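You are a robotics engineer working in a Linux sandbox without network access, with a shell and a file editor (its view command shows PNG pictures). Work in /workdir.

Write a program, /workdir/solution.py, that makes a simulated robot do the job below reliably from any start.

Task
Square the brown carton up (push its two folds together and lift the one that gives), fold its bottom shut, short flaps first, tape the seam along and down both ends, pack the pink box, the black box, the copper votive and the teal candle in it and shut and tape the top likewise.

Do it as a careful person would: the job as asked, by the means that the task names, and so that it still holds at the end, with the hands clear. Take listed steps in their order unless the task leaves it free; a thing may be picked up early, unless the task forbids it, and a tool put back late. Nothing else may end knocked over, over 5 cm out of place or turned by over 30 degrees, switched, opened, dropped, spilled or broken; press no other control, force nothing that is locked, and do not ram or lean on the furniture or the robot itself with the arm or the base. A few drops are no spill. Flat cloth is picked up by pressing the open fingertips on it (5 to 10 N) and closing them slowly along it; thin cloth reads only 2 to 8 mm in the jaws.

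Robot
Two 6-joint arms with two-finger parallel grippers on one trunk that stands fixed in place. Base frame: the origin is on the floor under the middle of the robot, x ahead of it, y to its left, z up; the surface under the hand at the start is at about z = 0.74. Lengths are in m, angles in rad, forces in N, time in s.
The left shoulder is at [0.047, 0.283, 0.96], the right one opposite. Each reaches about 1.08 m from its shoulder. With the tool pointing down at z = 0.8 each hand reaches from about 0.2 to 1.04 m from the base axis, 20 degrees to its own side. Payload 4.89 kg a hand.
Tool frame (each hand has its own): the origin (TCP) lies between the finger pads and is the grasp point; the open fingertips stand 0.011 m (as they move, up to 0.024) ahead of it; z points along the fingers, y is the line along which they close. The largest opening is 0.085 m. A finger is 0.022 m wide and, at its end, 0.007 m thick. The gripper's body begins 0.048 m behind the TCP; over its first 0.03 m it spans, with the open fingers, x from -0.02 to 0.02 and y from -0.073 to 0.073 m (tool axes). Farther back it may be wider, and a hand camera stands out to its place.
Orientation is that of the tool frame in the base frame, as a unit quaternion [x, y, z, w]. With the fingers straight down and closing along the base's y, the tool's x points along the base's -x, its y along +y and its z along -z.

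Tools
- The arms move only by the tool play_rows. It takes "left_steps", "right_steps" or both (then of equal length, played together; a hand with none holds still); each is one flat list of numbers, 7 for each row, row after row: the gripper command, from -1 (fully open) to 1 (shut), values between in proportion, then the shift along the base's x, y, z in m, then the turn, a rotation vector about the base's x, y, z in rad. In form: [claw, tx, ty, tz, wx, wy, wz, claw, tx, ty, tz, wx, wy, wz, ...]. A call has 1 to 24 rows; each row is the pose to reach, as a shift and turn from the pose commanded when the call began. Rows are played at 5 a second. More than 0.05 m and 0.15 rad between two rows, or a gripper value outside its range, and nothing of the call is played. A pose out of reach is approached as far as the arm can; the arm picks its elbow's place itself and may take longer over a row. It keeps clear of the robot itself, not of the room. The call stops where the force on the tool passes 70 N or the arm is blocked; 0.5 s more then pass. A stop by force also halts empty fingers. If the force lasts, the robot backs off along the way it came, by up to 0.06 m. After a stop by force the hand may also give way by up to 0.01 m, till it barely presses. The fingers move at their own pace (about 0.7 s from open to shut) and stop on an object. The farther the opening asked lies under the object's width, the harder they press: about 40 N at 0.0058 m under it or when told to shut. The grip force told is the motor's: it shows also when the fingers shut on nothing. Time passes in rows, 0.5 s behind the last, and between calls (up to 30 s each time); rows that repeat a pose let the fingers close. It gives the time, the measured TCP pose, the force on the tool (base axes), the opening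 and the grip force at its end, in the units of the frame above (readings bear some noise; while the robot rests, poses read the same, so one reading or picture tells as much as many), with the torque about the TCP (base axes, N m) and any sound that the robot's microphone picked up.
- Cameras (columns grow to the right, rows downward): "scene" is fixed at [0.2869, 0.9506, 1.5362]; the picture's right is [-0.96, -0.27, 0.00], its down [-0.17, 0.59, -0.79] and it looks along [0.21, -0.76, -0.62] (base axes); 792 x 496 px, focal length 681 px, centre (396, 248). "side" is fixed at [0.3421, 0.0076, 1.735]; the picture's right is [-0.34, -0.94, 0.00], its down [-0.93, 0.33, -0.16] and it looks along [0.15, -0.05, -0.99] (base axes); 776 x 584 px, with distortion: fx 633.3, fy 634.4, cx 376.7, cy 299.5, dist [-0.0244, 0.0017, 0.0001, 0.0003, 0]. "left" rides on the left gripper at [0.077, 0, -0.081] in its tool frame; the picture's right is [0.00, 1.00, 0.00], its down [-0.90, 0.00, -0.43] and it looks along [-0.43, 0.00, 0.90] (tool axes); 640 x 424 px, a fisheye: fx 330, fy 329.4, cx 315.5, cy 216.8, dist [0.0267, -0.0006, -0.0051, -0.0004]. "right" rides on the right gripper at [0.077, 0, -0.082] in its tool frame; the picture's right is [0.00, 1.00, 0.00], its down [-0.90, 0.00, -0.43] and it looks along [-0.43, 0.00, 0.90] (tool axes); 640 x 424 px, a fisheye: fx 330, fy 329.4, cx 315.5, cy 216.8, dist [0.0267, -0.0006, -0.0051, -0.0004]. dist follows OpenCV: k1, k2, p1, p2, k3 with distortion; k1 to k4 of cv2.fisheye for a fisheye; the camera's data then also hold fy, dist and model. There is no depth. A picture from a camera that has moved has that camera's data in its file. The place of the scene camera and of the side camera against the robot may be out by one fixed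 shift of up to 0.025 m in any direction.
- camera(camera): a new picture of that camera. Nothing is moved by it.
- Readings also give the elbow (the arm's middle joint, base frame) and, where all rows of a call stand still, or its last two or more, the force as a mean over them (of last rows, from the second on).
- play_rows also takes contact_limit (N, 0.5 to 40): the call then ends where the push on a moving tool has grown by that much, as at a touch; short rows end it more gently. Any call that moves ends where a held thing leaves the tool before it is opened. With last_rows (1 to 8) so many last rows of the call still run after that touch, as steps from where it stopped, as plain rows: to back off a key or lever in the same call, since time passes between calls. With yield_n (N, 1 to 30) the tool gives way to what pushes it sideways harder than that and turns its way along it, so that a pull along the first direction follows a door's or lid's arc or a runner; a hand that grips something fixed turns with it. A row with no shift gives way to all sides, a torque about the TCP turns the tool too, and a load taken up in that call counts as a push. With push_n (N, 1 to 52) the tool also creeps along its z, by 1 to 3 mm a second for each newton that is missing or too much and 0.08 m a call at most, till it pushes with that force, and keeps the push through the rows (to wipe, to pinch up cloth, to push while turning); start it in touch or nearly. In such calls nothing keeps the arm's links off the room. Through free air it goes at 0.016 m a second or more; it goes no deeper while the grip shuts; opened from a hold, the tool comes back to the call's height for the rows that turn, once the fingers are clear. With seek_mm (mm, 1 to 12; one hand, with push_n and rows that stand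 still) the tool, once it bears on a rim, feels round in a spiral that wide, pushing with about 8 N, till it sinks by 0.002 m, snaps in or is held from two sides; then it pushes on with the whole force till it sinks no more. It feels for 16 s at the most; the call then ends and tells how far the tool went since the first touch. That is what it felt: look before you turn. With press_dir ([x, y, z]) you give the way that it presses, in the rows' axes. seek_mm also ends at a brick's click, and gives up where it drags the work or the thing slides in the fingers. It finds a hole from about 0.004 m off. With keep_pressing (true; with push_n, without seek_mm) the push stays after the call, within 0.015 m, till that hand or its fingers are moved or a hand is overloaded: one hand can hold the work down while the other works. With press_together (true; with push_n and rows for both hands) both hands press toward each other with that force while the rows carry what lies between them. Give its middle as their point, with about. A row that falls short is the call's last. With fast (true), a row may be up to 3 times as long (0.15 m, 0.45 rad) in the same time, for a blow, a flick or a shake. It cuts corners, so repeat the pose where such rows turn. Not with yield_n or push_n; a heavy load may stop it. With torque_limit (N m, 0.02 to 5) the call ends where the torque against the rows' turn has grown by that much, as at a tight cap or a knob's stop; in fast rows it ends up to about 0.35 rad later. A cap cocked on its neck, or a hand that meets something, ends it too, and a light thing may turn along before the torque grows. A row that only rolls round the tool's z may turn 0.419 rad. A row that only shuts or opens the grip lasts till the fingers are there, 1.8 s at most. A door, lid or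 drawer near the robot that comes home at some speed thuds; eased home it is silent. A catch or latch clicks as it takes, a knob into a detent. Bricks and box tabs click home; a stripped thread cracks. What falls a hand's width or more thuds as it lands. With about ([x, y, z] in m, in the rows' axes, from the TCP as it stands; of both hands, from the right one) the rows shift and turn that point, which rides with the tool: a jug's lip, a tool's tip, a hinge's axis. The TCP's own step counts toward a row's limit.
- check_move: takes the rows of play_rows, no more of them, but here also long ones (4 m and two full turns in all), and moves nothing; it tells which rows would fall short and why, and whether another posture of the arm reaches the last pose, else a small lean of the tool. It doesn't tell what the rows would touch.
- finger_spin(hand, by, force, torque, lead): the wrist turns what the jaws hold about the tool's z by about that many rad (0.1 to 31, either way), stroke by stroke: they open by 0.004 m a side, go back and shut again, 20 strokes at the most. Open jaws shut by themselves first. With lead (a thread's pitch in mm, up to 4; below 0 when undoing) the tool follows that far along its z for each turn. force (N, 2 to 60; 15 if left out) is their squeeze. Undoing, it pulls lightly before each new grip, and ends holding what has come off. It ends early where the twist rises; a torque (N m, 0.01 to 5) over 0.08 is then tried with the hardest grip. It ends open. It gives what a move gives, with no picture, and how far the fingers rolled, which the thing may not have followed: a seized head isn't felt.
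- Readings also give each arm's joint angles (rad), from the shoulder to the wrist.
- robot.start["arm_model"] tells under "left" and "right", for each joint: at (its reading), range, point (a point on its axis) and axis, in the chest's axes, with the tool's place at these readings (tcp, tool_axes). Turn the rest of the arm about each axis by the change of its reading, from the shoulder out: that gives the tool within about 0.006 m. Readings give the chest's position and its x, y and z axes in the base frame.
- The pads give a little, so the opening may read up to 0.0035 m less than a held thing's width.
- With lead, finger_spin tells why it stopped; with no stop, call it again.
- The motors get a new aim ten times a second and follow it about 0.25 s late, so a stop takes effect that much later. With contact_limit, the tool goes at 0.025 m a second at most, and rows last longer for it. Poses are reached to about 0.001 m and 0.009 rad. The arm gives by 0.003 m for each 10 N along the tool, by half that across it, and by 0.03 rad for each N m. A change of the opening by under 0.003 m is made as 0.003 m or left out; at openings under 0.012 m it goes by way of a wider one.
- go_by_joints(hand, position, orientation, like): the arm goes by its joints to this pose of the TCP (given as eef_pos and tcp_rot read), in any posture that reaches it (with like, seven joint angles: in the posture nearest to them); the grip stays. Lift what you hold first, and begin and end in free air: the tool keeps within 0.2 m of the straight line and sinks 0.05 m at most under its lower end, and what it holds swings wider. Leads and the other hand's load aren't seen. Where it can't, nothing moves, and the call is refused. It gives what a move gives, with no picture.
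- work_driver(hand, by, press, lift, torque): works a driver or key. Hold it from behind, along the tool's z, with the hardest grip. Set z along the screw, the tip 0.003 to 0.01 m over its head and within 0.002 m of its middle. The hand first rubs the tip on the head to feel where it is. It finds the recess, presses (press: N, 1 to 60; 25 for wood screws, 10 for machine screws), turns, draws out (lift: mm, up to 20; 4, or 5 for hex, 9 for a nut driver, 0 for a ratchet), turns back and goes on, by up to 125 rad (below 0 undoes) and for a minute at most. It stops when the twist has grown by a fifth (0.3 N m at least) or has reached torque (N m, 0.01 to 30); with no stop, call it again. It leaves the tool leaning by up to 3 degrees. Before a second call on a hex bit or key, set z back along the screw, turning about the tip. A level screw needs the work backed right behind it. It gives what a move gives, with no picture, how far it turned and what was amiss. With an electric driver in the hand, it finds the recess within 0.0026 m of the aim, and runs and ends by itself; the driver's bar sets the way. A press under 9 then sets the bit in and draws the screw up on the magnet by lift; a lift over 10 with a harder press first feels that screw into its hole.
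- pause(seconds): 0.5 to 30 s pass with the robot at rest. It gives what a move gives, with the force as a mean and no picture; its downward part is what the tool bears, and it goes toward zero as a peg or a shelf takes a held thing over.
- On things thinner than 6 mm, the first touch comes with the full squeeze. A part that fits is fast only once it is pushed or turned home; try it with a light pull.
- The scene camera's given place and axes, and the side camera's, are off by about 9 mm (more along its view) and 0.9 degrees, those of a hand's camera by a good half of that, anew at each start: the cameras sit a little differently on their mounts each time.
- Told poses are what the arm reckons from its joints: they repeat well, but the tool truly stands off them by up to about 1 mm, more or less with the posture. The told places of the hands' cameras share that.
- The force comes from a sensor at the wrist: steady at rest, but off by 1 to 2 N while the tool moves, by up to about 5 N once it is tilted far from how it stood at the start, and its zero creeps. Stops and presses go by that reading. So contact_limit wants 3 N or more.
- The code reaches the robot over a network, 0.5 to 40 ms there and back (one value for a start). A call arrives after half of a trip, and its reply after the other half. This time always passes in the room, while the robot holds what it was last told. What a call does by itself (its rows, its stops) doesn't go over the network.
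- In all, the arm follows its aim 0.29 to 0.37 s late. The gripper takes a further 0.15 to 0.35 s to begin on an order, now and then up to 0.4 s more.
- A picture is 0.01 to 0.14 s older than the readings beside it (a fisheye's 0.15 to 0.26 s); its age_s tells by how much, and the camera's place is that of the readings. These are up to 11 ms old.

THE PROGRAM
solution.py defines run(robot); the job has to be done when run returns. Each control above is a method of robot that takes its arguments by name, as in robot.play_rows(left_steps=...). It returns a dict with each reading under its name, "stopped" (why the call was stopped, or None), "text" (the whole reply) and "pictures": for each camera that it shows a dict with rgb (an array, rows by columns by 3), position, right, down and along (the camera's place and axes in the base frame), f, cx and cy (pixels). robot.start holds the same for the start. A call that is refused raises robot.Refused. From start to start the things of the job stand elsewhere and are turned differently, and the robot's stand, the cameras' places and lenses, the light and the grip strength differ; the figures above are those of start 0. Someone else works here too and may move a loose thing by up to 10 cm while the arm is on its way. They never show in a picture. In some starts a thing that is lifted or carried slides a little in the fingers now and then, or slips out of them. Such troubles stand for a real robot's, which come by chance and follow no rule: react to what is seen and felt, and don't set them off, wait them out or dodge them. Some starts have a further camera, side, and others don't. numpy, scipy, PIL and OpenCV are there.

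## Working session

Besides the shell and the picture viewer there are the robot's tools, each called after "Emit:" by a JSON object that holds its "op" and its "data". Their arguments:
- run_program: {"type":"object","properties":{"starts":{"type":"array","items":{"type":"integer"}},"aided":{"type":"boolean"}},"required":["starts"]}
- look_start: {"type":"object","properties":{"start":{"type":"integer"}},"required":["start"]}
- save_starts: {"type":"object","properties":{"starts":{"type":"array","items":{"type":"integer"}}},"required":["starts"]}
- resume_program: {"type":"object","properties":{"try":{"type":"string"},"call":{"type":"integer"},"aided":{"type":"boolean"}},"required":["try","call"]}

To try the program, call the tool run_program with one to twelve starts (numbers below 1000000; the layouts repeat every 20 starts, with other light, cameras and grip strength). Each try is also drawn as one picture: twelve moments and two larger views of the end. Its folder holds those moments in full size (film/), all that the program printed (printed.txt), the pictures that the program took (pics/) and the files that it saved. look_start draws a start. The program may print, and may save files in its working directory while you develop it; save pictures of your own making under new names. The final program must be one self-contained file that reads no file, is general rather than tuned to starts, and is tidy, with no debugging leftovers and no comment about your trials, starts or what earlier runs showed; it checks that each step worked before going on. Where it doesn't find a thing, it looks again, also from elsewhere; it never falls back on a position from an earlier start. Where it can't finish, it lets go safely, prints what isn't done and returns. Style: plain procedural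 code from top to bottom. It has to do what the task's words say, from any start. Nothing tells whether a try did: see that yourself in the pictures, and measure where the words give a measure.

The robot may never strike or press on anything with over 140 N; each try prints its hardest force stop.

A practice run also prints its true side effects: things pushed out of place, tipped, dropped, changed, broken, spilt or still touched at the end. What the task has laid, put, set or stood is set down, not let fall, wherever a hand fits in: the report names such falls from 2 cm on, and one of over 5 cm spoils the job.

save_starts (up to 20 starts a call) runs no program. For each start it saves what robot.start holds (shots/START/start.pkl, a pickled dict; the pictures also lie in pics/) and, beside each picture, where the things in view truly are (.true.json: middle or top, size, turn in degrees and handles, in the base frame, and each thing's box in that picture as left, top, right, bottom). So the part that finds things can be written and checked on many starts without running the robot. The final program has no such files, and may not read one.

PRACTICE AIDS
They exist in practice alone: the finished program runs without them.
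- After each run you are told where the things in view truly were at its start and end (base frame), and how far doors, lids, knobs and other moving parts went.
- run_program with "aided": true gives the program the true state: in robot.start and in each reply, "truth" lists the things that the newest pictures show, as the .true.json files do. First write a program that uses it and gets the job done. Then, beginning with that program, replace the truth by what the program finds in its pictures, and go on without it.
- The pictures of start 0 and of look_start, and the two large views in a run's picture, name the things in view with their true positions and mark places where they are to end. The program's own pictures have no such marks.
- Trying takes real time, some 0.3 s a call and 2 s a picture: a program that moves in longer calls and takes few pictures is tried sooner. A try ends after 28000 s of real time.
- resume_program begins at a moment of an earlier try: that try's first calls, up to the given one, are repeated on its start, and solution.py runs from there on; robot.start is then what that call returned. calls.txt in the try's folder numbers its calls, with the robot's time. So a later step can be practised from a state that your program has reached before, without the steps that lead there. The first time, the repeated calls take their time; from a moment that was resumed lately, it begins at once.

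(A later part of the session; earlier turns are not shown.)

```bash
cd /workdir && cat src/p0_base.py src/p1_arm.py src/p4_moves.py
```

```text
"""Set up a flat carton, tape its bottom, pack four goods in it and tape its top, with two arms."""
import itertools

import cv2
import numpy as np
from scipy.ndimage import uniform_filter
from scipy.optimize import least_squares
from scipy.spatial import ConvexHull
from scipy.spatial.transform import Rotation

X, Y, Z = np.eye(3)
HANDS = ('left', 'right')
SIDE = {'left': 1, 'right': -1}
WIDE = 0.085
TABLE = 0.74

# What the program knows: the last readings, what it has commanded, and where things are.
W = {}


class Stuck(Exception):
    """A step did not work and cannot be made good."""


# ---------------------------------------------------------------- poses

inv = np.linalg.inv
norm = np.linalg.norm


def vec(*values):
    return np.array(values[0] if len(values) == 1 else values, float)


def unit(v):
    return vec(v) / np.maximum(norm(v, axis=-1, keepdims=True), 1e-12)


def sin(degrees):
    return np.sin(np.radians(degrees))


def cos(degrees):
    return np.cos(np.radians(degrees))


def pose(place, axes=np.eye(3)):
    T = np.eye(4)
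    T[:3, :3], T[:3, 3] = axes, place
    return T


def shift(*way):
    return pose(vec(*way))


def up(height):
    return shift(0, 0, height)


def turn(axis, degrees, point=(0, 0, 0)):
    R = Rotation.from_rotvec(unit(axis) * np.radians(degrees)).as_matrix()
    return pose(vec(point) - R @ vec(point), R)


def flat_pose(x, y, yaw):
    """A frame on the table top."""
    return shift(x, y, TABLE) @ turn(Z, yaw)


def heading(T):
    return np.degrees(np.arctan2(T[1, 0], T[0, 0]))


def wrap(degrees, period=360):
    return (degrees + period / 2) % period - period / 2


def apply(T, points):
    return vec(points) @ T[:3, :3].T + T[:3, 3]


def tool(place, z, x):
    z = unit(z)
    x = unit(x - z * (x @ z))
    return pose(place, np.c_[x, np.cross(z, x), z])


def tip_ahead(opening):
    """How far the fingertips stand ahead of the TCP."""
    return np.sqrt(0.057 ** 2 - (opening / 2 - 0.005) ** 2) - 0.0325


def tip(place, z, x, opening=0.0):
    """The tool pose that has the middle between the fingertips at this place."""
    return tool(vec(place) - unit(z) * tip_ahead(opening), z, x)


def lean(degrees, toward):
    """The way the fingers point when the hand leans over from the vertical."""
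    return -Z * cos(degrees) - unit(toward) * sin(degrees)


def between(T0, T1):
    return T1[:3, 3] - T0[:3, 3], Rotation.from_matrix(T1[:3, :3] @ T0[:3, :3].T).as_rotvec()


def blend(T0, T1, share):
    way, spin = between(T0, T1)
    return pose(T0[:3, 3] + share * way, Rotation.from_rotvec(share * spin).as_matrix() @ T0[:3, :3])


# ---------------------------------------------------------------- talking to the robot

def note(reply, settle=()):
    """Keep the readings; for the hands in settle, further moves count from where they truly are."""
    if 'left_eef_pos' in reply:
        W['reply'] = {key: value for key, value in reply.items() if key != 'pictures'}
        for hand in HANDS:
            W['at'][hand] = pose(reply[hand + '_eef_pos'], Rotation.from_quat(reply[hand + '_tcp_rot']).as_matrix())
            if hand in settle:
                W['aim'][hand] = W['at'][hand]


def force(hand):
    return vec(W['reply'][hand + '_contact_force'])


def opening(hand):
    return W['reply'][hand + '_opening']


def gripping(hand):
    return W['reply'][hand + '_finger_force'] > 3 and opening(hand) > 0.0008


def heard(sound):
    return ' '.join(W['heard']).count(sound)


def play(rows, **options):
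    """Play one pose a row for each hand given. Returns why the robot stopped, or None."""
    total = len(next(iter(rows.values())))
    done = 0
    while done < total:
        count = int(np.ceil((total - done) / np.ceil((total - done) / 24)))
        steps = {}
        for hand, poses in rows.items():
            claw = float(np.clip(1 - 2 * W['grip'][hand] / WIDE, -1, 1))
            steps[hand + '_steps'] = [float(value) for T in poses[done:done + count]
                                      for value in (claw, *np.concatenate(between(W['aim'][hand], T)))]
        reply = W['robot'].play_rows(**steps, **options)
        done += count
        W['aim'].update({hand: poses[done - 1] for hand, poses in rows.items()})
        stop = reply['stopped'] or ('out of reach' if 'hand out of reach' in reply['text'] else None)
        note(reply, HANDS if reply['stopped'] and 'held thing' not in stop else rows if stop else ())
        W['heard'] += [line for line in reply['text'].split('\n') if line.startswith('heard')]
        if stop and 'held thing left' in stop and all(gripping(hand) for hand in W['load'] if hand in stop.split(':')[0]):
            row = done - count + int(stop.split()[3]) - 1
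            return move(**{hand: poses[row:] for hand, poses in rows.items()}, step=0.049, **options)
        if stop:
            return stop
    return None


def move(left=None, right=None, step=0.04, hold=0, **options):
    """Go straight from pose to pose, both hands in step. Returns why the robot stopped, or None."""
    paths = {hand: [path] if np.ndim(path) == 2 else list(path)
             for hand, path in zip(HANDS, (left, right)) if path is not None}
    length = max(map(len, paths.values()))
    paths = {hand: [W['aim'][hand]] + path + path[-1:] * (length - len(path)) for hand, path in paths.items()}
    rows = {hand: [] for hand in paths}
    for i in range(length):
        legs = [between(path[i], path[i + 1]) for path in paths.values()]
        count = int(max(max(norm(way) / step, norm(spin) / 0.145) for way, spin in legs) - 1e-6) + 1
        for hand, path in paths.items():
            rows[hand] += [blend(path[i], path[i + 1], (k + 1) / count) for k in range(count)]
    return play({hand: poses + poses[-1:] * hold for hand, poses in rows.items()}, **options)


def must(stop, doing):
    if stop:
        raise Stuck('%s: %s' % (doing, stop))


def grip(hold=3, **openings):
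    W['grip'].update(openings)
    return move(**{hand: W['aim'][hand] for hand in openings}, hold=hold)


# ---------------------------------------------------------------- the arms and the room they need

UPPER_ARM, FOREARM, WRIST_OFFSET, WRIST_LINK, HAND_LENGTH = 0.425, 0.392, 0.134, 0.1, 0.242


def skeleton(hand, q):
    """The tool poses, and balls round the arm's links, for joint angles q[..., 6]."""
    side, base = SIDE[hand], W['base'][hand]
    pan, shoulder, elbow, wrist, swivel, roll = np.moveaxis(q, -1, 0)[..., None]
    out = np.cos(pan) * X - side * np.sin(pan) * Y
    inward = -np.sin(pan) * X - side * np.cos(pan) * Y
    upper, fore, back = (np.sin(a) * out + np.cos(a) * Z for a in (shoulder, shoulder + elbow, shoulder + elbow - wrist))
    link = side * np.cross(back, inward)
    z = np.cos(swivel) * inward - np.sin(swivel) * back
    x = side * np.sin(roll) * np.cross(z, link) - np.cos(roll) * link
    p_elbow = base + UPPER_ARM * upper
    p_wrist = p_elbow + FOREARM * fore
    p_link = p_wrist + WRIST_OFFSET * inward
    p_hand = p_link + WRIST_LINK * link
    T = np.zeros(q.shape[:-1] + (4, 4))
    T[..., :3, :], T[..., 3, 3] = np.stack([x, np.cross(z, x), z, p_hand + HAND_LENGTH * z], -1), 1
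    balls = [base + 0.138 * inward + k * UPPER_ARM * upper for k in np.linspace(0, 1, 7)]
    balls += [p_elbow + 0.07 * inward, p_elbow + 0.01 * inward]
    balls += [p_elbow + 0.007 * inward + k * FOREARM * fore for k in np.linspace(1 / 7, 1, 7)]
    balls += [p_wrist - 0.02 * inward, p_wrist + 0.06 * inward, p_link - 0.02 * link, p_link + 0.04 * link]
    balls += [p_hand + k * z for k in (-0.02, 0.03, 0.08)]
    return T, np.stack(balls, -2)


ARM_RADII = vec([0.088, 0.08, 0.08, 0.085, 0.09, 0.095, 0.104, 0.062, 0.06] + [0.044] * 7 + [0.046] * 4 + [0.046, 0.043, 0.043])


def solve_joints(hand, T):
    """Joint angles for tool poses T[..., 4, 4], with the elbow up; nan where the arm is too short."""
    side = SIDE[hand]
    x, z = T[..., :3, 0], T[..., :3, 2]
    d = T[..., :3, 3] - HAND_LENGTH * z - W['base'][hand]
    with np.errstate(invalid='ignore'):
        radius = np.sqrt(d[..., 0] ** 2 + d[..., 1] ** 2 - WRIST_OFFSET ** 2)
        pan = -side * np.arctan2(d[..., 1], d[..., 0]) - np.arctan2(WRIST_OFFSET, radius)
        out = np.cos(pan)[..., None] * X - side * np.sin(pan)[..., None] * Y
        inward = -np.sin(pan)[..., None] * X - side * np.cos(pan)[..., None] * Y
        swivel = np.arccos(np.sum(z * inward, -1))
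        pitch = np.arctan2(-np.sum(z * out, -1), -z[..., 2])
        link = np.cos(pitch)[..., None] * out - np.sin(pitch)[..., None] * Z
        a, b = radius - WRIST_LINK * np.cos(pitch), d[..., 2] + WRIST_LINK * np.sin(pitch)
        elbow = np.arccos((a * a + b * b - UPPER_ARM ** 2 - FOREARM ** 2) / (2 * UPPER_ARM * FOREARM))
    shoulder = np.arctan2(a, b) - np.arctan2(FOREARM * np.sin(elbow), UPPER_ARM + FOREARM * np.cos(elbow))
    roll = np.arctan2(side * np.sum(x * np.cross(z, link), -1), -np.sum(x * link, -1))
    return np.stack([pan, shoulder, elbow, shoulder + elbow - pitch, swivel, roll], -1)


def hand_balls(gap):
    """Balls (x, y, z, radius) round the gripper and its camera, in the tool frame."""
    end, half = tip_ahead(gap), gap / 2
    finger = [(x, half + 0.0035, end - 0.004, 0.005) for x in (-0.007, 0.007)]
    finger += [(x, half + 0.007, end - 0.018, 0.009) for x in (-0.004, 0.004)]
    joint, knuckle = vec(0, half + 0.019, end - 0.059, 0.014), vec(0, 0.049 + min(gap / 7, 0.008), -0.07 - 0.28 * gap, 0.014)
    finger += [(0, half + 0.007, end - 0.036, 0.013), (0, half / 2 + 0.012, -0.055, 0.02), joint, (joint + knuckle) / 2, knuckle]
    body = [(0, 0, -0.085, 0.034), (0, 0, -0.12, 0.04), (-0.032, 0, -0.105, 0.027), (0.075, 0, -0.097, 0.027), (0.045, 0, -0.108, 0.024)]
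    return vec(body + finger + [(x, -y, z, r) for x, y, z, r in finger])


def block(T, size):
    """An obstacle, as the six planes of a box that stands on the origin of frame T."""
    normals = np.r_[T[:3, :3].T, -T[:3, :3].T]
    reach = vec(size[0] / 2, size[1] / 2, size[2], size[0] / 2, size[1] / 2, 0)
    return np.c_[normals, -normals @ T[:3, 3] - reach]


def ball_gap(balls, obstacles):
    """How far balls[..., n, 4] stay from the nearest obstacle."""
    gap = np.full(balls.shape[:-2], np.inf)
    for planes in obstacles:
        outside = (balls[..., :3] @ planes[:, :3].T + planes[:, 3]).max(-1)
        gap = np.minimum(gap, (outside - balls[..., 3]).min(-1))
    return gap


def pair_gap(a, b):
    squares = (np.sum(a[..., :3] ** 2, -1)[..., :, None] + np.sum(b[..., :3] ** 2, -1)[..., None, :]
               - 2 * a[..., :3] @ np.swapaxes(b[..., :3], -1, -2))
    return (np.sqrt(np.abs(squares)) - a[..., :, None, 3] - b[..., None, :, 3]).min((-1, -2))


def carried(T, balls):
    """Balls that ride with the poses T[..., 4, 4]."""
    centres = balls[:, :3] @ np.swapaxes(T[..., :3, :3], -1, -2) + T[..., None, :3, 3]
    return np.concatenate([centres, np.broadcast_to(balls[:, 3:], centres.shape[:-1] + (1,))], -1)


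def arm_balls(hand, q, gap, load=None):
    T, centres = skeleton(hand, q)
    arm = np.concatenate([centres, np.broadcast_to(ARM_RADII[:, None], centres.shape[:-1] + (1,))], -1)
    return np.concatenate([arm, carried(T, hand_balls(gap) if load is None else np.r_[hand_balls(gap), load])], -2)


def arm_room(hand, q, balls, obstacles):
    """The least room that an arm has to obstacles, to itself, to its joints' limits and to a wrist right over the shoulder."""
    low, high = W['limits'][hand]
    bend = q[..., 1] + q[..., 2]
    radius = UPPER_ARM * np.sin(q[..., 1]) + FOREARM * np.sin(bend) + WRIST_LINK * np.cos(bend - q[..., 3])
    slack = np.minimum(np.minimum(q - low, high - q).min(-1) * 0.3, radius - 0.1)
    own = np.minimum(pair_gap(balls[..., :5, :], balls[..., 18:, :]), pair_gap(balls[..., 9:17, :], balls[..., 23:, :]) + 0.015)
    table = (balls[..., 2] - balls[..., 3]).min(-1) - TABLE + 0.025
    return np.nan_to_num(np.min([slack, own, table, ball_gap(balls, obstacles)], 0), nan=-1)


def room(q, obstacles, gaps, loads=None, only=None):
    """The least room that the arms (or only one of them) have at joint angles q[hand][..., 6]."""
    balls = {hand: arm_balls(hand, q[hand], gaps[hand], (loads or {}).get(hand)) for hand in q}
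    least = [arm_room(hand, q[hand], balls[hand], obstacles) for hand in q if only in (None, hand)]
    if len(q) == 2:
        least.append(np.nan_to_num(pair_gap(balls['left'], balls['right']), nan=-1))
    return np.min(np.broadcast_arrays(*least), 0)


def obstacles(*but):
    return [planes for name, planes in W['blocks'].items() if name not in but]


def joint_route(start, goal, blocks, gaps, moving):
    """Corner points (12 angles each) of a short way between two postures that keeps clear of everything."""
    only = None if moving.all() else HANDS[int(moving[6])]

    def judge(corners):
        share = np.linspace(0, 1, 15)[:, None]
        q = (corners[:, :-1, None] * (1 - share) + corners[:, 1:, None] * share).reshape(len(corners), -1, 12)
        free = room({'left': q[..., :6], 'right': q[..., 6:]}, blocks, gaps, W['load'], only)
        near = np.minimum(free[:, :1] + 0.05 * np.abs(q - start).max(-1), free[:, -1:] + 0.05 * np.abs(q - goal).max(-1))
        lack = np.maximum(np.minimum(0.04, near - 0.003) - free, 0).max(1)
        return np.abs(np.diff(corners, axis=1)).max(-1).sum(-1) + 150 * lack, lack

    best = np.linspace(start, goal, 4)
    cost, lack = (value[0] for value in judge(best[None]))
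    dice = np.random.default_rng(0)
    spread = moving * np.tile([0.3, 0.25, 0.25, 0.35, 0.35, 0.4], 2)
    for attempt in range(16):
        if lack < (0.002 if attempt < 4 else 0.012):
            break
        corners = np.repeat(best[None], 60, 0)
        if attempt % 4 == 0:
            share = np.repeat(np.sort(dice.choice([0, 0.3, 0.7, 1], (60, 2, 2)), 1), 6, 2)
            corners[:, 1:3] = start + share * (goal - start)
            corners[:, 1:3, [1, 7]] -= moving[[1, 7]] * dice.uniform(0, 0.4, (60, 1, 2))
        corners[:, 1:3] += dice.normal(size=(60, 2, 12)) * spread * dice.uniform(0, 1, (60, 1, 1)) ** 2
        costs, lacks = judge(corners)
        if costs.min() < cost:
            best, cost, lack = corners[costs.argmin()], costs.min(), lacks[costs.argmin()]
    if lack > 0.028:
        raise Stuck('no free way for the arms')
    return best


def travel(left=None, right=None, but=(), **openings):
    """Take the hands through free air to these poses, round whatever stands in the way."""
    goals = {hand: T for hand, T in zip(HANDS, (left, right)) if T is not None}
    gaps = {hand: max(opening(hand), openings.get(hand + '_gap', 0)) for hand in HANDS}
    W['grip'].update({key[:-4]: value for key, value in openings.items()})
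    for _ in range(3):
        start = np.concatenate([solve_joints(hand, W['aim'][hand]) for hand in HANDS])
        goal = np.concatenate([solve_joints(hand, goals.get(hand, W['aim'][hand])) for hand in HANDS])
        if np.isnan(goal + start).any():
            raise Stuck('a pose is out of reach')
        corners = joint_route(start, goal, obstacles(*but), gaps, np.repeat([hand in goals for hand in HANDS], 6))
        fine = np.concatenate([np.linspace(a, b, 80) for a, b in zip(corners, corners[1:])])
        poses = {hand: skeleton(hand, fine[:, 6 * i:6 * i + 6])[0] for i, hand in enumerate(HANDS) if hand in goals}
        effort = [np.abs(np.diff(fine, axis=0)).max(1) / 0.16]
        for T in poses.values():
            effort.append(norm(np.diff(T[:, :3, 3], axis=0), axis=1) / 0.042)
            effort.append(norm(np.diff(T[:, :3, :3], axis=0), axis=(1, 2)) / np.sqrt(2) / 0.125)
        spent = np.r_[0, np.cumsum(np.max(effort, 0))]
        picks = np.searchsorted(spent, np.linspace(0, spent[-1], int(spent[-1]) + 2)[1:-1])
        stop = move(**{hand: [*T[picks], goals[hand]] for hand, T in poses.items()}, step=0.049, hold=2)
        if not stop:
            note(W['reply'], goals)
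            return
    must(stop, 'on the way')


def start_up(robot):
    W.update(robot=robot, at={}, aim={}, grip={}, load={}, heard=[], base={}, limits={}, mount={}, askew={}, things={})
    note(robot.start, HANDS)
    for hand in HANDS:
        model = robot.start['arm_model'][hand]
        W['grip'][hand] = opening(hand)
        W['base'][hand] = vec(robot.start['chest position']) + model['point'][0]
        W['mount'][hand] = inv(W['at'][hand]) @ camera_pose(robot.start['pictures'][hand])
        W['askew'][hand] = np.eye(4)
        W['limits'][hand] = np.delete(model['range'], 2, 0).T
        W['limits'][hand][:, 4] = np.radians([12, 168])
        W['limits'][hand][0, 1:3] = np.radians([-55, 15])
    W['blocks'] = {'bench': block(up(0.7), (0.35, 1.3, 0.1)), 'mast': block(shift(-0.08, 0, 0.7), (0.01, 0.01, 1.2)),
                   'head': block(shift(-0.02, 0, 1.49), (0.16, 0.18, 0.17))}


# ---------------------------------------------------------------- the hands' paths, in the carton's own frame
# x runs along the seam, y to the left and z up from the table. A path is a list of (left, right) tool poses.

AWAY = tool((0.5, 0.55, 1.22), -Z, -X)
ROLLER = vec(0.1415, -0.0505, 0)
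GUN_LEAN, GUN_SAG = 25, 41
GUN_BALLS = vec([(0.1415, -0.0505, z, 0.016) for z in (-0.015, 0.015)] + [(0.1, -0.03, 0, 0.03), (0.038, 0.009, 0, 0.06)]
                + [(x, -0.018, 0, 0.017) for x in (-0.145, -0.12, -0.095)])
GUN_BALLS[:, 2] += 0.029
SPOTS = {'pink box': (0.036, 0.029, 0.028, 4), 'black box': (-0.036, -0.031, 0.025, 4),
         'copper votive': (0.038, -0.048, 0.026, 10), 'teal candle': (-0.038, 0.046, 0.024, 10)}


def touching(point, normal, z, x, gap=0.0):
    """The pose in which the shut fingertips, or with a gap the one on the normal's side, touch a face at this point."""
    axes = tool(point, z, x)[:3, :3]
    thick = 0.0035 if gap else 0.007
    return tip(point + normal * (0.011 * abs(normal @ axes[:, 0]) + thick * abs(normal @ axes[:, 1])), z, x, gap)


def on_flap(out, hinge, bend, radius, face=1):
    """A point on the outer (or inner) face of the flap on that side, and the face's normal."""
    half, height = (LONG, hinge - 0.0035) if out[0] else (SHORT, hinge)
    normal = face * (out * cos(bend) + Z * sin(bend))
    return out * (half - radius * sin(bend)) + Z * (height + radius * cos(bend)) + 0.0018 * normal, normal


def slide_pair(height):
    """Both hands, shut, over the flat carton's walls."""
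    return [tip((0, side * 0.1, height), lean(10, side * Y), -X) for side in (1, -1)]


def at_fold(side, y, z, tilt):
    return tool((0, y, z), lean(tilt, side * Y), Y) @ shift(side * 0.011, 0, -tip_ahead(0.05))


def squaring_pair(angle, squeeze):
    """Both hands at the flat carton's folds when its short walls stand at this angle, pushed together by so much."""
    left = vec(0.185 - 0.16 * (1 - cos(min(angle, 90))), 0.0033)
    foot = left - (0.21, 0)
    right = foot + 0.16 * vec(-cos(angle), sin(angle))
    inward = squeeze * unit(left - right)
    sink = np.interp(angle, (30, 45), (0, 0.015))
    right += sink * (vec(sin(6), -1) if angle < 84 else vec(cos(angle), -sin(angle)))
    return [at_fold(1, left[0] - inward[0], left[1], np.interp(angle, (45, 100), (6, 30))), at_fold(-1, *(right + inward), 6)]


def pinch_pair(slant, back=0.0):
    """Both hands on the short bottom flaps of the sleeve, or so far short of them."""
    return [tool((side * LONG, 0, 0.2435), (0, cos(slant), -sin(slant)), Z) @ up(-back) for side in (1, -1)]


def carry_frames(start, end, middle, height):
    """Frames that lift the carton, turn it about its middle with that at this height, and set it down."""
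    first, last = start @ shift(middle), end @ shift(middle)
    high = [up(TABLE + height - T[2, 3]) @ T for T in (first, last)]
    return [T @ shift(-vec(middle)) for T in [first] + [blend(*high, k) for k in np.linspace(0, 1, 9)] + [last]]


def upend_frames(lying, standing):
    return carry_frames(lying @ LYING, standing, (0, 0, 0.1315), 0.185)


def short_flaps_path(hinge, splay):
    """Both hands, shut, fold the short flaps against each other."""
    path = [[shift(0, 0.03, 0) @ touching(*on_flap(side * X, hinge, bend, radius), lean(tilt, side * X), Y)
             for side, tilt in ((1, min(30 + 0.3 * bend, 42)), (-1, 30))]
            for bend, radius in ((0, 0.061), (12, 0.061), (25, 0.061), (40, 0.061), (58, 0.056), (76, 0.049), (90, 0.042))]
    outside = [shift(side * (0.012 + FLAP * sin(splay)), 0, 0) @ T for side, T in zip((1, -1), path[0])]
    return [[up(0.05) @ T for T in outside], outside] + path


def straddle_path(hinge):
    """The open right hand folds the near flap again and comes down on both short flaps."""
    return [shift(0.046, -0.018, 0) @ touching(*on_flap(-X, hinge, bend, 0.061), lean(7, -Y), Y, WIDE) for bend in (15, 30, 45, 60, 75, 94)]


def left_flap_path(hinge, splay):
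    path = [shift(-0.045, 0, 0) @ touching(*on_flap(Y, hinge, bend, radius), lean(45, Y), Y)
            for bend, radius in ((0, 0.065), (15, 0.065), (30, 0.065), (45, 0.063), (60, 0.058), (75, 0.052), (90, 0.046))]
    outside = shift(0, 0.012 + FLAP * sin(splay), -0.005) @ path[0]
    return [shift(0, 0.01, 0.045) @ outside, outside] + path


def right_flap_path(hinge, splay):
    """The half-open right hand folds the right flap and comes down on both long flaps."""
    path = [shift(0.06, 0.0335, 0) @ touching(*on_flap(-Y, hinge, bend, 0.0485), lean(20, X), -X, 0.06) for bend in range(0, 91, 15)]
    outside = shift(0, -0.012 - FLAP * sin(splay), 0) @ path[0]
    return [up(0.06) @ outside, outside] + path


def side_hold(hinge):
    return tip((-0.02, -0.062, hinge), lean(42, (-0.35, -1, 0)), vec(-1, 0.35, 0))


def gun_grip(slant):
    """The left hand on the gun's handle, in the frame of the gun as it lies."""
    return tool((-0.052, -0.018, 0.029), lean(slant, -X), -X)


def taping_pose(hinge, x, z, pitch):
    """The left hand when the gun's roller is at x and so far over the hinges, with the gun pitched head forward."""
    axes = np.c_[(sin(pitch), 0, -cos(pitch)), (-cos(pitch), 0, -sin(pitch)), Y]
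    return pose(vec(x, 0, hinge + z) - axes @ (ROLLER + 0.029 * Z), axes) @ gun_grip(GUN_LEAN)


def truing_pose(hinge, gap):
    """The left hand when the side of the gun's head is at this distance from the carton's left wall."""
    return shift(0, SHORT + 0.031 + gap, 0) @ taping_pose(hinge, 0.01, -0.03, -5)


def gun_load(*slants):
    return np.concatenate([carried(inv(gun_grip(slant)), GUN_BALLS) for slant in slants])


def squeeze_pair(frame, point, gap, spread):
    """Both hands' fingertips at this distance from the long walls, either side of a point of the carton."""
    middle = apply(frame, point)
    return [tip(middle + side * (SHORT + 0.0018 + gap) * Y, (0.707 * cos(spread), -side * sin(spread), -0.707 * cos(spread)),
                side * Y * (1 if spread < 40 else -1), 0.06) @ shift(0.011 if spread < 40 else -0.011, 0, 0) for side in (1, -1)]


# The taped carton's frame as it stands bottom up, lies on its end and stands upright, and where it is squeezed.
TUMBLES = [np.eye(4), shift(-0.093, 0, 0.1088) @ turn(Y, 90), shift(0, 0, 0.186) @ turn(Y, 180)]
SQUEEZED = [(0, 0, 0.13), (0, 0, 0.12)]


def tumble_path(k, start, end, spread, gap):
    """Both hands' poses through the k-th quarter turn, from carton frame start to end, and the carton's frames."""
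    frames = carry_frames(start @ TUMBLES[k], end @ TUMBLES[k + 1], (0, 0, 0.093), 0.165)
    grips = [inv(TUMBLES[k]) @ T for T in squeeze_pair(TUMBLES[k], SQUEEZED[k], gap, spread)]
    return [[frame @ T for T in grips] for frame in frames], frames


def splay_path(out):
    """Both hands, shut, bend two opposite top flaps outward."""
    aside = np.cross(Z, out) * (0.02 if out[0] else -0.03)
    path = [[shift(side * aside) @ touching(*on_flap(side * out, UPRIGHT, bend, 0.066, -1), lean(12, side * out), side * out)
             for side in (1, -1)] for bend in (0, -12, -24, -36, -48)]
    inside = [shift(-side * 0.012 * out) @ T for side, T in zip((1, -1), path[0])]
    return [[up(0.045) @ T for T in inside], inside] + path


def good_grip(name):
    """The right hand on a good, in the good's frame; it leans toward its camera, which is on the good's +x side."""
    _, _, width, height = GOODS[name]
    return tip((0, 0, height - SPOTS[name][2]), lean(SPOTS[name][3], X), X, width)


def packed_pose(name):
    x, y = SPOTS[name][:2]
    return shift(x, y, 0.0075) @ turn(Z, -90 * np.sign(y))


def box_balls(x, y, z0, z1):
    """Small balls over the faces of a box."""
    cells = vec(list(itertools.product(range(5), range(4), range(5))))
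    cells = cells[((cells == 0) | (cells == (4, 3, 4))).any(1)]
    return np.c_[cells / (4, 3, 4) * (2 * x, 2 * y, z1 - z0) + (-x, -y, z0), np.full(len(cells), 0.004)]
```

```bash
cd /workdir && cat src/p5_find.py src/p6_plan.py src/p9_run.py
```

```text
# ---------------------------------------------------------------- finding the things

# For each hand's camera: where it is, the spot of the table that it looks at, and the side of its picture's foot.
SURVEY = [(((0.38, 0.35, 1.3), (0.62, 0.35), 0), ((0.32, -0.18, 1.3), (0.55, -0.15), 0)),
          (((0.55, 0.24, 1.26), (0.6, -0.1), -75), ((0.5, -0.25, 1.36), (0.6, -0.42), -70)),
          (((0.55, 0.42, 1.28), (0.65, 0.55), 70), ((0.55, -0.14, 1.26), (0.6, 0.18), 75)),
          (((0.56, 0.25, 1.23), (0.56, 0.2), 0), ((0.54, -0.14, 1.23), (0.54, -0.12), 0))]

# name: tone, shape, the faces to search by, step, yaws, inset, and the least score and share of outline that will do
SOUGHT = {
    'flat': ('card', flat_shape, [rectangle(-0.131, 0.131, -0.183, 0.183, 0.008)], 0.02, range(-88, 89, 8), 0.015, 0.45, 0.6),
    'table': ('grey', table_shape, table_shape(), 0.02, range(-60, 31, 5), 0.02, 0.15, 0.25),
    'leaflet': ('paper', leaflet_shape, leaflet_shape(), 0.02, range(-66, 37, 6), 0.012, 0.1, 0.3),
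    'gun': ('red', gun_shape, gun_shape()[:2], 0.012, range(-120, 121, 10), 0.009, 0.35, 0.55),
}


def values_of(T):
    return vec(T[0, 3], T[1, 3], heading(T))


def table_places(step, near=None):
    """Places to search: all over the table, or round a pose."""
    places = grid(0.6, 0.1, 0.6, 0.7, step) if near is None else grid(*near[:2, 3], 0.13, 0.13, step)
    if 'table' not in W['things']:
        return places
    local = apply(inv(W['things']['table']), places)
    return places[(local[:, :2] > 0).all(1) & (local[:, :2] < (0.62, 1.1)).all(1)]


def find(name, views, near=None):
    """The pose of a thing in these views, sought everywhere or round near; None if it is not to be seen."""
    if name in GOODS:
        return find_good(name, views, near)
    kind, shape, faces, step, yaws, inset, least_score, least_share = SOUGHT[name]
    places = table_places(step, near)
    if name == 'table':
        places = grid(0.32, -0.25, 0.28, 0.26, step)
        views = cover(views, [apply(W['things']['flat'], rectangle(-0.15, 0.15, -0.2, 0.2, 0.005))])
    guess, score = search(faces, kind, views, places, yaws, inset)
    values, share = fit(shape, kind, views, guess)
    trace(name, values, score, share)
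    return flat_pose(*values) if score > least_score and share > least_share else None


def find_good(name, views, near):
    kind, length, _, _ = GOODS[name]
    faces = good_shape(name)
    places = table_places(0.01, near)
    places = places[norm(places - W['base']['right'], axis=1) < 0.97]
    if 'leaflet' in W['things']:
        views = cover(views, [apply(W['things']['leaflet'], face) for face in leaflet_shape()])
    spots = np.c_[places + 0.005 * Z, np.full(len(places), 0.01)][:, None]
    places = places[ball_gap(spots, [W['blocks'][other] for other in ('carton', 'gun', 'leaflet') if other in W['blocks']]) > 0]
    best, merit = None, 0
    for _ in range(3):
        guess, score = search(faces[:1], kind, views, places, range(0, 180, 15) if length else [0], 0.009)
        yaws = guess[2] + np.arange(-24, 25, 6) if length else [0]
        start, _ = search(faces[:1], 'any', views, grid(*guess[:2], 0.024, 0.024, 0.004), yaws, 0.003)
        values, share = fit(lambda: faces, 'any', views, start, reaches=(3, 3))
        trace(name, values, score, share)
        if share > 0.65 and score > 0.12 and share + score > merit:
            best, merit = flat_pose(values[0], values[1], values[2] if length else 0), share + score
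        if merit > 1.2 or score < 0.12:
            break
        places = places[norm(places[:, :2] - guess[:2], axis=1) > 0.03]
    return best


# state: the carton's own frame in its frame on the table, its upper hinges' height, its upper flaps' bend and how sure that is
STATES = {'lying': (LYING, BOTTOM_UP, 0, 3), 'sleeve': (np.eye(4), BOTTOM_UP, 0, 8), 'bottom shut': (np.eye(4), BOTTOM_UP, 90, 0.5),
          'on end': (TUMBLES[1], BOTTOM_UP, 90, 0.5), 'open': (np.eye(4), UPRIGHT, 0, 8), 'splayed': (np.eye(4), UPRIGHT, -22, 8),
          'top shut': (np.eye(4), UPRIGHT, 90, 0.5), 'bottom sprung': (np.eye(4), BOTTOM_UP, 45, 2), 'top sprung': (np.eye(4), UPRIGHT, 45, 2)}


def carton_faces(state, shear, *bends):
    return [apply(STATES[state][0], face) for face in carton_shape(STATES[state][1], shear, *bends)]


def find_carton(state, views):
    """The share of the carton's outline that is seen if it is in this state, and its x, y, yaw, shear and bends."""
    near = W['things']['carton']
    usual, trust = [0] + [STATES[state][2]] * 4, [5] + [STATES[state][3]] * 4
    guess, score = search(carton_faces(state, *usual), 'card', views, grid(*near[:2, 3], 0.144, 0.144, 0.012),
                          heading(near) + np.arange(-48, 49, 6), 0.01, near)
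    values, share = fit(lambda *own: carton_faces(state, *own), 'card', views, (*guess, *usual), trust, (14, 10, 6, 3, 3))
    trace(state, values, score, share)
    return share, values


def place_carton(state, T, *own):
    own = own or [0] + [STATES[state][2]] * 4
    W['things']['carton'], W['shear'], W['bends'] = T, own[0], vec(own[1:])
    W['blocks']['carton'] = hull(T, np.concatenate(carton_faces(state, *own)))


def vantage(hand, target, distance, swing=0, other=None):
    """A pose with room from which the hand's camera looks down at the target, from its own side if it can.

    The other hand is at the poses other meanwhile, if they are given."""
    wanted = SIDE[hand] * (125 + swing)
    options = sorted(itertools.product(range(0, 360, 15), (50, 60, 70, 80), (1, 1.2)),
                     key=lambda o: abs(wrap(o[0] - wanted)) + 1.5 * abs(o[1] - 58) + 100 * o[2])
    poses = vec([viewpoint(hand, target + scale * distance * vec(cos(around) * cos(high), sin(around) * cos(high), sin(high)),
                           target, -vec(cos(around), sin(around), 0)) for around, high, scale in options])
    q = {hand: solve_joints(hand, poses)[:, None]}
    if other is not None:
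        second = HANDS[hand == 'left']
        q[second] = solve_joints(second, np.reshape(other, (1, -1, 4, 4)))
    free = room(q, obstacles(), dict.fromkeys(HANDS, WIDE), W['load'], only=hand).min(1)
    if free.max() < 0:
        raise Stuck('no place to look from')
    return poses[np.argmax(free >= min(0.04, free.max()))]


def inspect(target, distance, swing, hands):
    """Two pictures of a spot: one from each hand, or from two places of one hand."""
    views = []
    for aside in (0, -55)[:3 - len(hands)]:
        poses = {hand: W['aim'][hand] for hand in HANDS if hand not in hands}
        for hand in hands:
            poses[hand] = vantage(hand, target, distance, swing + aside, poses.get(HANDS[hand == 'left']))
        travel(**{hand: poses[hand] for hand in hands})
        views += [look(hand) for hand in hands]
    return views


def see_carton(*states, hands=HANDS):
    """Look at the carton, from elsewhere if need be; note where it is and return which of these states it is in."""
    middle = apply(W['things']['carton'], 0.1 * Z)
    for distance, swing, least in ((0.42, 0, 0.5), (0.5, 35, 0.46), (0.55, -30, 0.42)):
        views = inspect(middle, distance, swing, hands)
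        share, values, state = max(((*find_carton(state, views), state) for state in states), key=lambda found: found[0])
        if share > least:
            place_carton(state, flat_pose(*values[:3]), *values[3:])
            return state
    return None


def hands_for(name):
    return ['right'] if name in GOODS else ['left'] if name == 'gun' else HANDS


def find_again(name):
    """Look for a thing that may not be where it was: round that place, then from farther off and everywhere."""
    last = W['things'][name]
    for distance, swing, near in ((0.34, 0, last), (0.4, 60, last), (0.45, 30, None), (0.55, -30, None)):
        found = find(name, inspect(last[:3, 3], distance, swing, hands_for(name)), near)
        if found is not None:
            return place_thing(name, found)
    raise Stuck('the %s is not to be found' % ('carton' if name == 'flat' else name))


def same_place(a, b, slack=1):
    return norm(a[:3, 3] - b[:3, 3]) < 0.01 * slack and abs(wrap(heading(a) - heading(b), 180)) < 8 * slack


def still_there(name):
    """Take a last look from where the hands hover, and from elsewhere in doubt; note where the thing is."""
    last, hovering = W['things'][name], {hand: W['aim'][hand] for hand in hands_for(name)}
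    found = find(name, [look(hand) for hand in hovering], last)
    if found is not None and same_place(found, last):
        place_thing(name, found)
        return True
    find_again(name)
    if same_place(W['things'][name], last):
        travel(**hovering)
    return same_place(W['things'][name], last)


def survey():
    must(move(*[up(max(0, 1.13 - W['aim'][hand][2, 3])) @ W['aim'][hand] for hand in HANDS]), 'raising the hands')
    W['blocks']['unknown'] = block(shift(0.9, 0, 0), (1.3, 2, 1.05))
    views = []
    for aside in (0, 0.06, -0.05):
        for pair in SURVEY:
            travel(*[viewpoint(hand, vec(eye) + aside * X, (*spot, TABLE), vec(cos(foot), sin(foot), 0))
                     for hand, (eye, spot, foot) in zip(HANDS, pair)])
            views += [look(hand) for hand in HANDS]
        calibrate(views)
        W['things'] = {}
        for name in (*SOUGHT, *GOODS):
            found = find(name, views)
            if found is None:
                break
            place_thing(name, found)
        else:
            del W['blocks']['unknown']
            return
    raise Stuck('not found: ' + name)


# ---------------------------------------------------------------- choosing where to work

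def leg(left=None, right=None, gaps=(0, 0), load=None):
    """A stretch of work to be checked for room: each hand's poses and opening, and what the left hand carries.

    A left hand with no poses waits at AWAY."""
    poses = {hand: np.reshape(T, (-1, 4, 4)) for hand, T in zip(HANDS, (left, right)) if T is not None}
    return poses, dict(zip(HANDS, gaps)), {'left': load}


def least_room(frames, legs, blocks, least=None):
    """For each frame, the least room that the arms have on these legs; frames with none are not followed up."""
    least = np.full(len(frames), 0.04) if least is None else least.copy()
    for poses, gaps, loads in legs:
        alive = np.flatnonzero(least > 0)
        for part in np.array_split(alive, len(alive) // 400 + 1) if len(alive) else ():
            q = {hand: solve_joints(hand, frames[part, None] @ T) for hand, T in poses.items()}
            free = room({'left': solve_joints('left', AWAY), **q}, blocks, gaps, loads).min(1)
            for angles in q.values():
                free[(np.abs(np.diff(angles, axis=1)) > 2.6).any((1, 2))] = -1
            least[part] = np.minimum(least[part], free)
    return least


def low_balls(legs, bulk):
    """Those balls, of the hands on these legs and of the carton's bulk, that come low enough to meet a good."""
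    balls = np.concatenate([bulk] + [carried(T, hand_balls(gaps[hand])).reshape(-1, 4) for poses, gaps, _ in legs for hand, T in poses.items()])
    return balls[balls[:, 2] - balls[:, 3] < 0.085]


def goods_near(balls, margin):
    """For each good, whether it stands within this margin of balls[..., n, 4]."""
    return np.stack([ball_gap(balls, [W['blocks'][name]]) < margin for name in GOODS], -1)


def table_room(frames, x, y):
    """How far a rectangle of these half sizes stays inside the table's front and right edges."""
    corners = carried(inv(W['things']['table']) @ frames, np.c_[rectangle(-x, x, -y, y, 0), np.zeros(4)])
    return corners[..., :2].min((-1, -2))


def closing_legs(hinge, splay):
    short, straddle = short_flaps_path(hinge, splay), straddle_path(hinge)
    left, right = left_flap_path(hinge, splay), right_flap_path(hinge, splay)
    return [leg(*zip(*short[:2], short[-1])), leg(short[-1][0], [straddle[0], straddle[-1]], (0, WIDE)),
            leg(left[:2] + left[-1:], straddle[-1], (0, WIDE)), leg(left[-1], right[:2] + right[-1:], (0, 0.06))]


def taping_legs(hinge):
    first = [taping_pose(hinge, *at) for at in ((-0.145, 0.01, 15), (-0.135, -0.059, 15), (-0.045, 0.012, -3))]
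    second = [taping_pose(hinge, *at) for at in ((-0.04, 0.012, -5), (0.09, 0.012, -52), (0.125, -0.056, -52), (0.125, -0.056, -35), (0.155, -0.05, -35))]
    return [leg(second, side_hold(hinge), (0.022, 0), gun_load(GUN_LEAN)),
            leg(first, right_flap_path(hinge, 0)[-1], (0.022, 0.06), gun_load(GUN_LEAN)),
            leg([truing_pose(hinge, gap) for gap in (0.07, 0)], right_flap_path(hinge, 0)[-1], (0.022, 0.06), gun_load(GUN_LEAN))]


def tumble_legs(spread):
    base = up(TABLE)
    paths = [inv(base) @ tumble_path(k, base, base, spread, 0.012)[0][::5] for k in (1, 0)]
    return [leg(*zip(up(0.06) @ path[0], *path), gaps=(0.06, 0.06)) for path in paths]


def packing_legs():
    splays = [leg(*zip(*splay_path(out)[::6])) for out in (X, Y)]
    return splays + [leg(right=[up(h) @ packed_pose(name) @ good_grip(name) for h in (0, 0.2)], gaps=(0, 0.055)) for name in GOODS]


def stations():
    """Where to fold, tape and pack the carton, best first; with the way to squeeze it there and the low balls of that work."""
    places = grid(0.54, 0.08, 0.2, 0.2, 0.02)
    frames = vec([pose(place) @ turn(Z, yaw) for place in places for yaw in range(-8, 49, 8)])
    fixed = obstacles('carton', *GOODS)
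    bulk = np.r_[box_balls(0.125, 0.1, 0.01, 0.26), box_balls(0.145, 0.12, 0.15, 0.19), box_balls(0.145, 0.09, 0.02, 0.2)]
    least = np.minimum(table_room(frames, 0.115, 0.09), ball_gap(carried(frames, bulk), fixed)).clip(max=0.02)
    for hinge, spin in ((UPRIGHT, 0), (BOTTOM_UP, 0), (BOTTOM_UP, 4)):
        least = least_room(frames @ turn(Z, spin), taping_legs(hinge), obstacles('carton', 'gun', *GOODS), least)
    least = least_room(frames, closing_legs(UPRIGHT, 25) + closing_legs(BOTTOM_UP, 0) + packing_legs(), fixed, least)
    options = []
    for spread in (45, 32):
        free = least_room(frames, tumble_legs(spread), fixed, least)
        around = uniform_filter(free.clip(0).reshape(21, 21, -1), 3, mode='constant').ravel()
        balls = low_balls(tumble_legs(spread) + taping_legs(BOTTOM_UP), bulk)
        for i in np.flatnonzero(free > 0):
            placed = carried(frames[i], balls)
            options.append((free[i] + around[i] - 0.006 * goods_near(placed, 0.012).sum(), frames[i], spread, placed))
    return [option[1:] for option in sorted(options, key=lambda option: -option[0])]


def upend_room(lying, station, slant, blocks):
    """The least room while the sleeve is taken from where it lies to the station, and the low balls of that."""
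    frames = upend_frames(lying, station)
    pairs = [[frames[0] @ T for T in pinch_pair(slant, 0.065)]] + [[frame @ T for T in pinch_pair(slant)] for frame in frames[:2] + frames[3::2] + frames[-1:]]
    legs = [leg(*zip(*pairs, [station @ T for T in pinch_pair(slant, 0.06)]), gaps=(0.03, 0.03))]
    bulk = carried(vec(frames), box_balls(0.11, 0.085, 0.002, 0.26))
    free = min(least_room(np.eye(4)[None], legs, blocks)[0], ball_gap(bulk[1:], blocks).min())
    lowered = [({hand: up(-TABLE) @ T for hand, T in poses.items()}, gaps, loads) for poses, gaps, loads in legs]
    return free, low_balls(lowered, bulk[1:].reshape(-1, 4) - (0, 0, TABLE, 0)) + (0, 0, TABLE, 0)


def best_upending(lying, station, blocks):
    """That room and those balls for the best slant of the hands, and the slant."""
    return max(((*upend_room(lying, station, slant, blocks), slant) for slant in (45, 55, 65)), key=lambda found: min(found[0], 0.02))


SQUARED = shift(0, -0.095, 0)


def choose_opening_place(flat, station, taken):
    """Where to square the flat carton up, as near as may be to where it lies.

    Also returns the goods in the way of that, and the low balls of that and of standing the carton on end."""
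    frames = vec([pose(place) @ turn(Z, heading(flat) + spin) for place in grid(*flat[:2, 3], 0.16, 0.14, 0.02) for spin in range(-32, 33, 8)])
    way, spin = norm(frames[:, :2, 3] - flat[:2, 3], axis=1), np.tile(np.abs(range(-32, 33, 8)), len(frames) // 9)
    slid = way + spin > 1e-6
    fixed = obstacles('carton', *GOODS)
    sheet = np.c_[np.concatenate([np.linspace(a, b, 14) for face in [rectangle(-0.131, 0.131, -0.185, 0.185, 0.006)]
                                  for a, b in zip(face, np.roll(face, -1, 0))]), np.zeros(56)]
    arcs = [squaring_pair(2, -0.006)] + [squaring_pair(angle, 0) for angle in (14, 45, 100)]
    legs = [leg(*zip(*arcs), gaps=(0.05, 0.05)), leg(right=[squaring_pair(angle, 0)[1] for angle in (70, 125, 155)], gaps=(0, 0.05))]
    least = np.where(slid, ball_gap(carried(frames, sheet), fixed) - 0.006, 1)
    least = least_room(frames, legs, fixed, np.minimum(least, table_room(frames, 0.07, 0.19)).clip(max=0.02))
    least[slid] = least_room(frames, [leg(*slide_pair(0.01))], fixed, least)[slid] - 0.006
    alive = np.flatnonzero(least > 0.002)
    near = goods_near(carried(frames[alive], low_balls(legs, sheet[:0])), 0.004)
    near[slid[alive]] |= goods_near(carried(frames[alive][slid[alive]], low_balls(legs, sheet)), 0.008)
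    for share in (0.25, 0.5, 0.75):
        passing = vec([blend(flat, T, share) for T in frames[alive]]).reshape(-1, 4, 4)
        near |= goods_near(carried(passing, sheet), 0.0) & slid[alive, None]
    costs = slid[alive] + 8 * way[alive] + 0.02 * spin[alive] + 1.5 * (near & ~taken).sum(1) + 60 * (0.012 - least[alive]).clip(0)
    options = []
    for k in np.argsort(costs):
        if options and costs[k] > min(option[0] for option in options):
            break
        frame = frames[alive[k]]
        free, balls = min((best_upending(frame @ SQUARED @ shift(0, aside, 0), station, fixed)[:2] for aside in (-0.025, 0.015)), key=lambda found: found[0])
        if free > 0.002 and ball_gap(carried(blend(flat, frame, 0.5), sheet), fixed) > -0.002:
            more = goods_near(balls, 0.008) & ~near[k]
            options.append((costs[k] + 1.5 * (more & ~taken).sum() + 100 * max(0.015 - free, 0), frame, near[k],
                            np.r_[balls, carried(frame, low_balls(legs, sheet)), carried(blend(flat, frame, 0.5), sheet)]))
    if not options:
        raise Stuck('no place to square the carton up at')
    return min(options, key=lambda option: option[0])[1:]


def grasp_legs(name, hold):
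    return [leg(right=[up(height) @ hold for height in (0, 0.03, 0.08, 0.2)], gaps=(0, GOODS[name][2] + 0.014))]


def choose_grasp(name, odd=False, but=()):
    """How a good is best gripped: its frame, turned, the hand's pose in that frame, and the room there.

    An odd grip, which will not do for packing, may be off the middle, shallow and tilted, and may brush other goods."""
    _, length, _, height = GOODS[name]
    frames = vec([W['things'][name] @ turn(Z, spin) for spin in range(0, 360, 180 if length else 15)])
    oddities = itertools.product((0, -0.01, 0.01, -0.02, 0.02) if length else [0], (0, SPOTS[name][2] - 0.014), (0, -10, 10, -20))
    options = []
    for offset, rise, tilt in oddities if odd else [(0, 0, 0)]:
        hold = shift(offset, 0, rise) @ turn(Y, tilt, (0, 0, height - SPOTS[name][2])) @ good_grip(name)
        free = least_room(frames, grasp_legs(name, hold), obstacles(name, *but)) + 0.007 * odd
        free = least_room(frames, grasp_legs(name, hold), obstacles(*GOODS, *but), free)
        twist = np.nan_to_num(np.abs(solve_joints('right', frames @ hold)[:, 5]), nan=9)
        merit = np.minimum(free, 0.012) - 0.0005 * twist - 0.1 * abs(offset) - 0.15 * rise - 0.0001 * abs(tilt) - (free < 0.002)
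        options += zip(merit, frames, [hold] * len(frames), free)
    return max(options, key=lambda option: option[0])[1:]


def open_carton(station):
    """The room that the carton takes while it is packed."""
    return hull(station, np.concatenate(carton_shape(UPRIGHT, 0, *[-25] * 4)) * (1.06, 1.08, 1))


def choose_parking(name):
    """A spot for a good that is out of the way of all the work, and where it can be set down and gripped again; or None."""
    _, length, width, height = GOODS[name]
    frames = vec([pose(place) @ turn(Z, spin) for place in table_places(0.015) for spin in range(0, 360, 30)])
    ends = carried(frames, vec([(side * max(length - width, 0) / 2, 0, 0.01, width * (0.65 if length else 0.5)) for side in (1, -1)]))
    local = apply(inv(W['things']['table']), frames[:, :3, 3])
    least = np.min([ball_gap(ends, obstacles(name)) - 0.015, local[:, :2].min(1) - 0.035, 0.56 - local[:, 0]], 0).clip(max=0.012)
    least = least_room(frames, grasp_legs(name, good_grip(name)), obstacles(name) + [open_carton(W['station'])], least)
    least = least_room(frames, grasp_legs(name, choose_grasp(name, True)[1]), obstacles(name), least)
    earlier = [other for other in list(GOODS)[:list(GOODS).index(name)] if other in W['blocks']]
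    work = np.concatenate([W['work']] + [carried(np.matmul(*choose_grasp(other, True, ['carton', name])[:2]), hand_balls(GOODS[other][2] + 0.014))
                                         for other in earlier])
    spread = work[:, 3] ** 2 - (work[:, 2] - TABLE - height - 0.01).clip(0) ** 2
    work = np.c_[work[:, :2], np.full(len(work), TABLE + 0.01), np.sqrt(spread.clip(0))][spread > 0]
    for part in np.array_split(np.flatnonzero(least > 0), 20):
        least[part] = np.minimum(least[part], pair_gap(ends[part], work[None]) - 0.01)
    if least.max() <= 0.002:
        return None
    return frames[np.argmax(np.where(least > 0.002, least - 0.01 * norm(frames[:, :3, 3] - W['things'][name][:3, 3], axis=1), -1))]


def in_the_way(work, margin):
    """For each good, whether it is this near the work's balls or has too little room to be gripped beside the open carton."""
    carton, W['blocks']['carton'] = W['blocks']['carton'], open_carton(W['station'])
    cramped = [choose_grasp(name, but=GOODS)[2] < margin * 0.4 for name in GOODS]
    W['blocks']['carton'] = carton
    return goods_near(work, margin) | cramped


def plan_parking(wanted, urgent):
    """Spots for as many of the wanted goods as can be moved, in the order of moving; each is noted as standing there."""
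    waiting, moves = [name for name, flag in zip(GOODS, wanted) if flag], []
    while waiting:
        rooms = {name: choose_grasp(name, True)[2] for name in waiting}
        name = max(waiting, key=lambda name: rooms[name] + (rooms[name] > 0.012 and urgent[list(GOODS).index(name)]))
        waiting.remove(name)
        spot = choose_parking(name) if rooms[name] > 0.002 else None
        if spot is not None:
            moves.append((name, spot))
            place_thing(name, spot)
    return moves


def plan_upending():
    """The goods to put aside before the lying carton is stood on end, with their spots; None if one has to stay in the way."""
    W['work'] = np.r_[W['work at the station'], best_upending(W['things']['carton'], W['station'], obstacles('carton', *GOODS))[1]]
    things, blocks = dict(W['things']), dict(W['blocks'])
    moves = plan_parking(in_the_way(W['work'], 0.005), goods_near(W['work'], 0.005))
    clear = not goods_near(W['work'], 0).any()
    W.update(things=things, blocks=blocks)
    return moves if clear else None


def plan_work():
    """Choose the station. Returns where to square the carton up, and the goods to put aside first with their spots."""
    things, blocks = W['things'], W['blocks']
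    for W['station'], W['spread'], work in stations()[:12]:
        W.update({'things': dict(things), 'blocks': dict(blocks), 'work at the station': work})
        try:
            place, near, more = choose_opening_place(things['flat'], W['station'], in_the_way(work, 0.012))
            W['work'] = np.r_[work, more]
            moves = plan_parking(in_the_way(work, 0.012) | near | goods_near(more, 0.008), near)
            place_carton('lying', place @ SQUARED)
            if all(name in dict(moves) for name, flag in zip(GOODS, near) if flag) and plan_upending() is not None:
                return place, moves
        except Stuck:
            continue
        finally:
            W.update(things=things, blocks=blocks)
    raise Stuck('no place to work at')



# ---------------------------------------------------------------- the job

STEPS = [('find the things', survey),
         ('square the carton up', square_up),
         ('stand it on end', stand_on_end),
         ('fold its bottom shut', lambda: fold_flaps(BOTTOM_UP)),
         ('tape its bottom', lambda: tape_seam(BOTTOM_UP)),
         ('turn it upright', turn_over),
         ('spread its top flaps', splay_flaps),
         ('pack the goods', pack_goods),
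         ('fold its top shut', lambda: fold_flaps(UPRIGHT)),
         ('tape its top', lambda: tape_seam(UPRIGHT))]


def let_go():
    """Put down what is held, as far as that can be done, and take the hands off the work."""
    chores = []
    if 'left' in W['load'] and holds_gun():
        chores += [clear_gun, return_gun]
    if 'right' in W['load'] and gripping('right'):
        chores.append(put_down)
    chores += [lambda: move(right=nudged('right', 0.08 * Z), contact_limit=15), lambda: move(left=nudged('left', 0.08 * Z), contact_limit=15)]
    for chore in chores:
        try:
            chore()
        except (Stuck, W['robot'].Refused) as why:
            print('While letting go:', why)


def run(robot):
    start_up(robot)
    for i, (_, step) in enumerate(STEPS):
        try:
            step()
        except (Stuck, robot.Refused) as why:
            let_go()
            print('Stopped: %s. Not done: %s.' % (why, '; '.join(what for what, _ in STEPS[i:])))
            return
    print('The carton is set up, packed and taped.')
```

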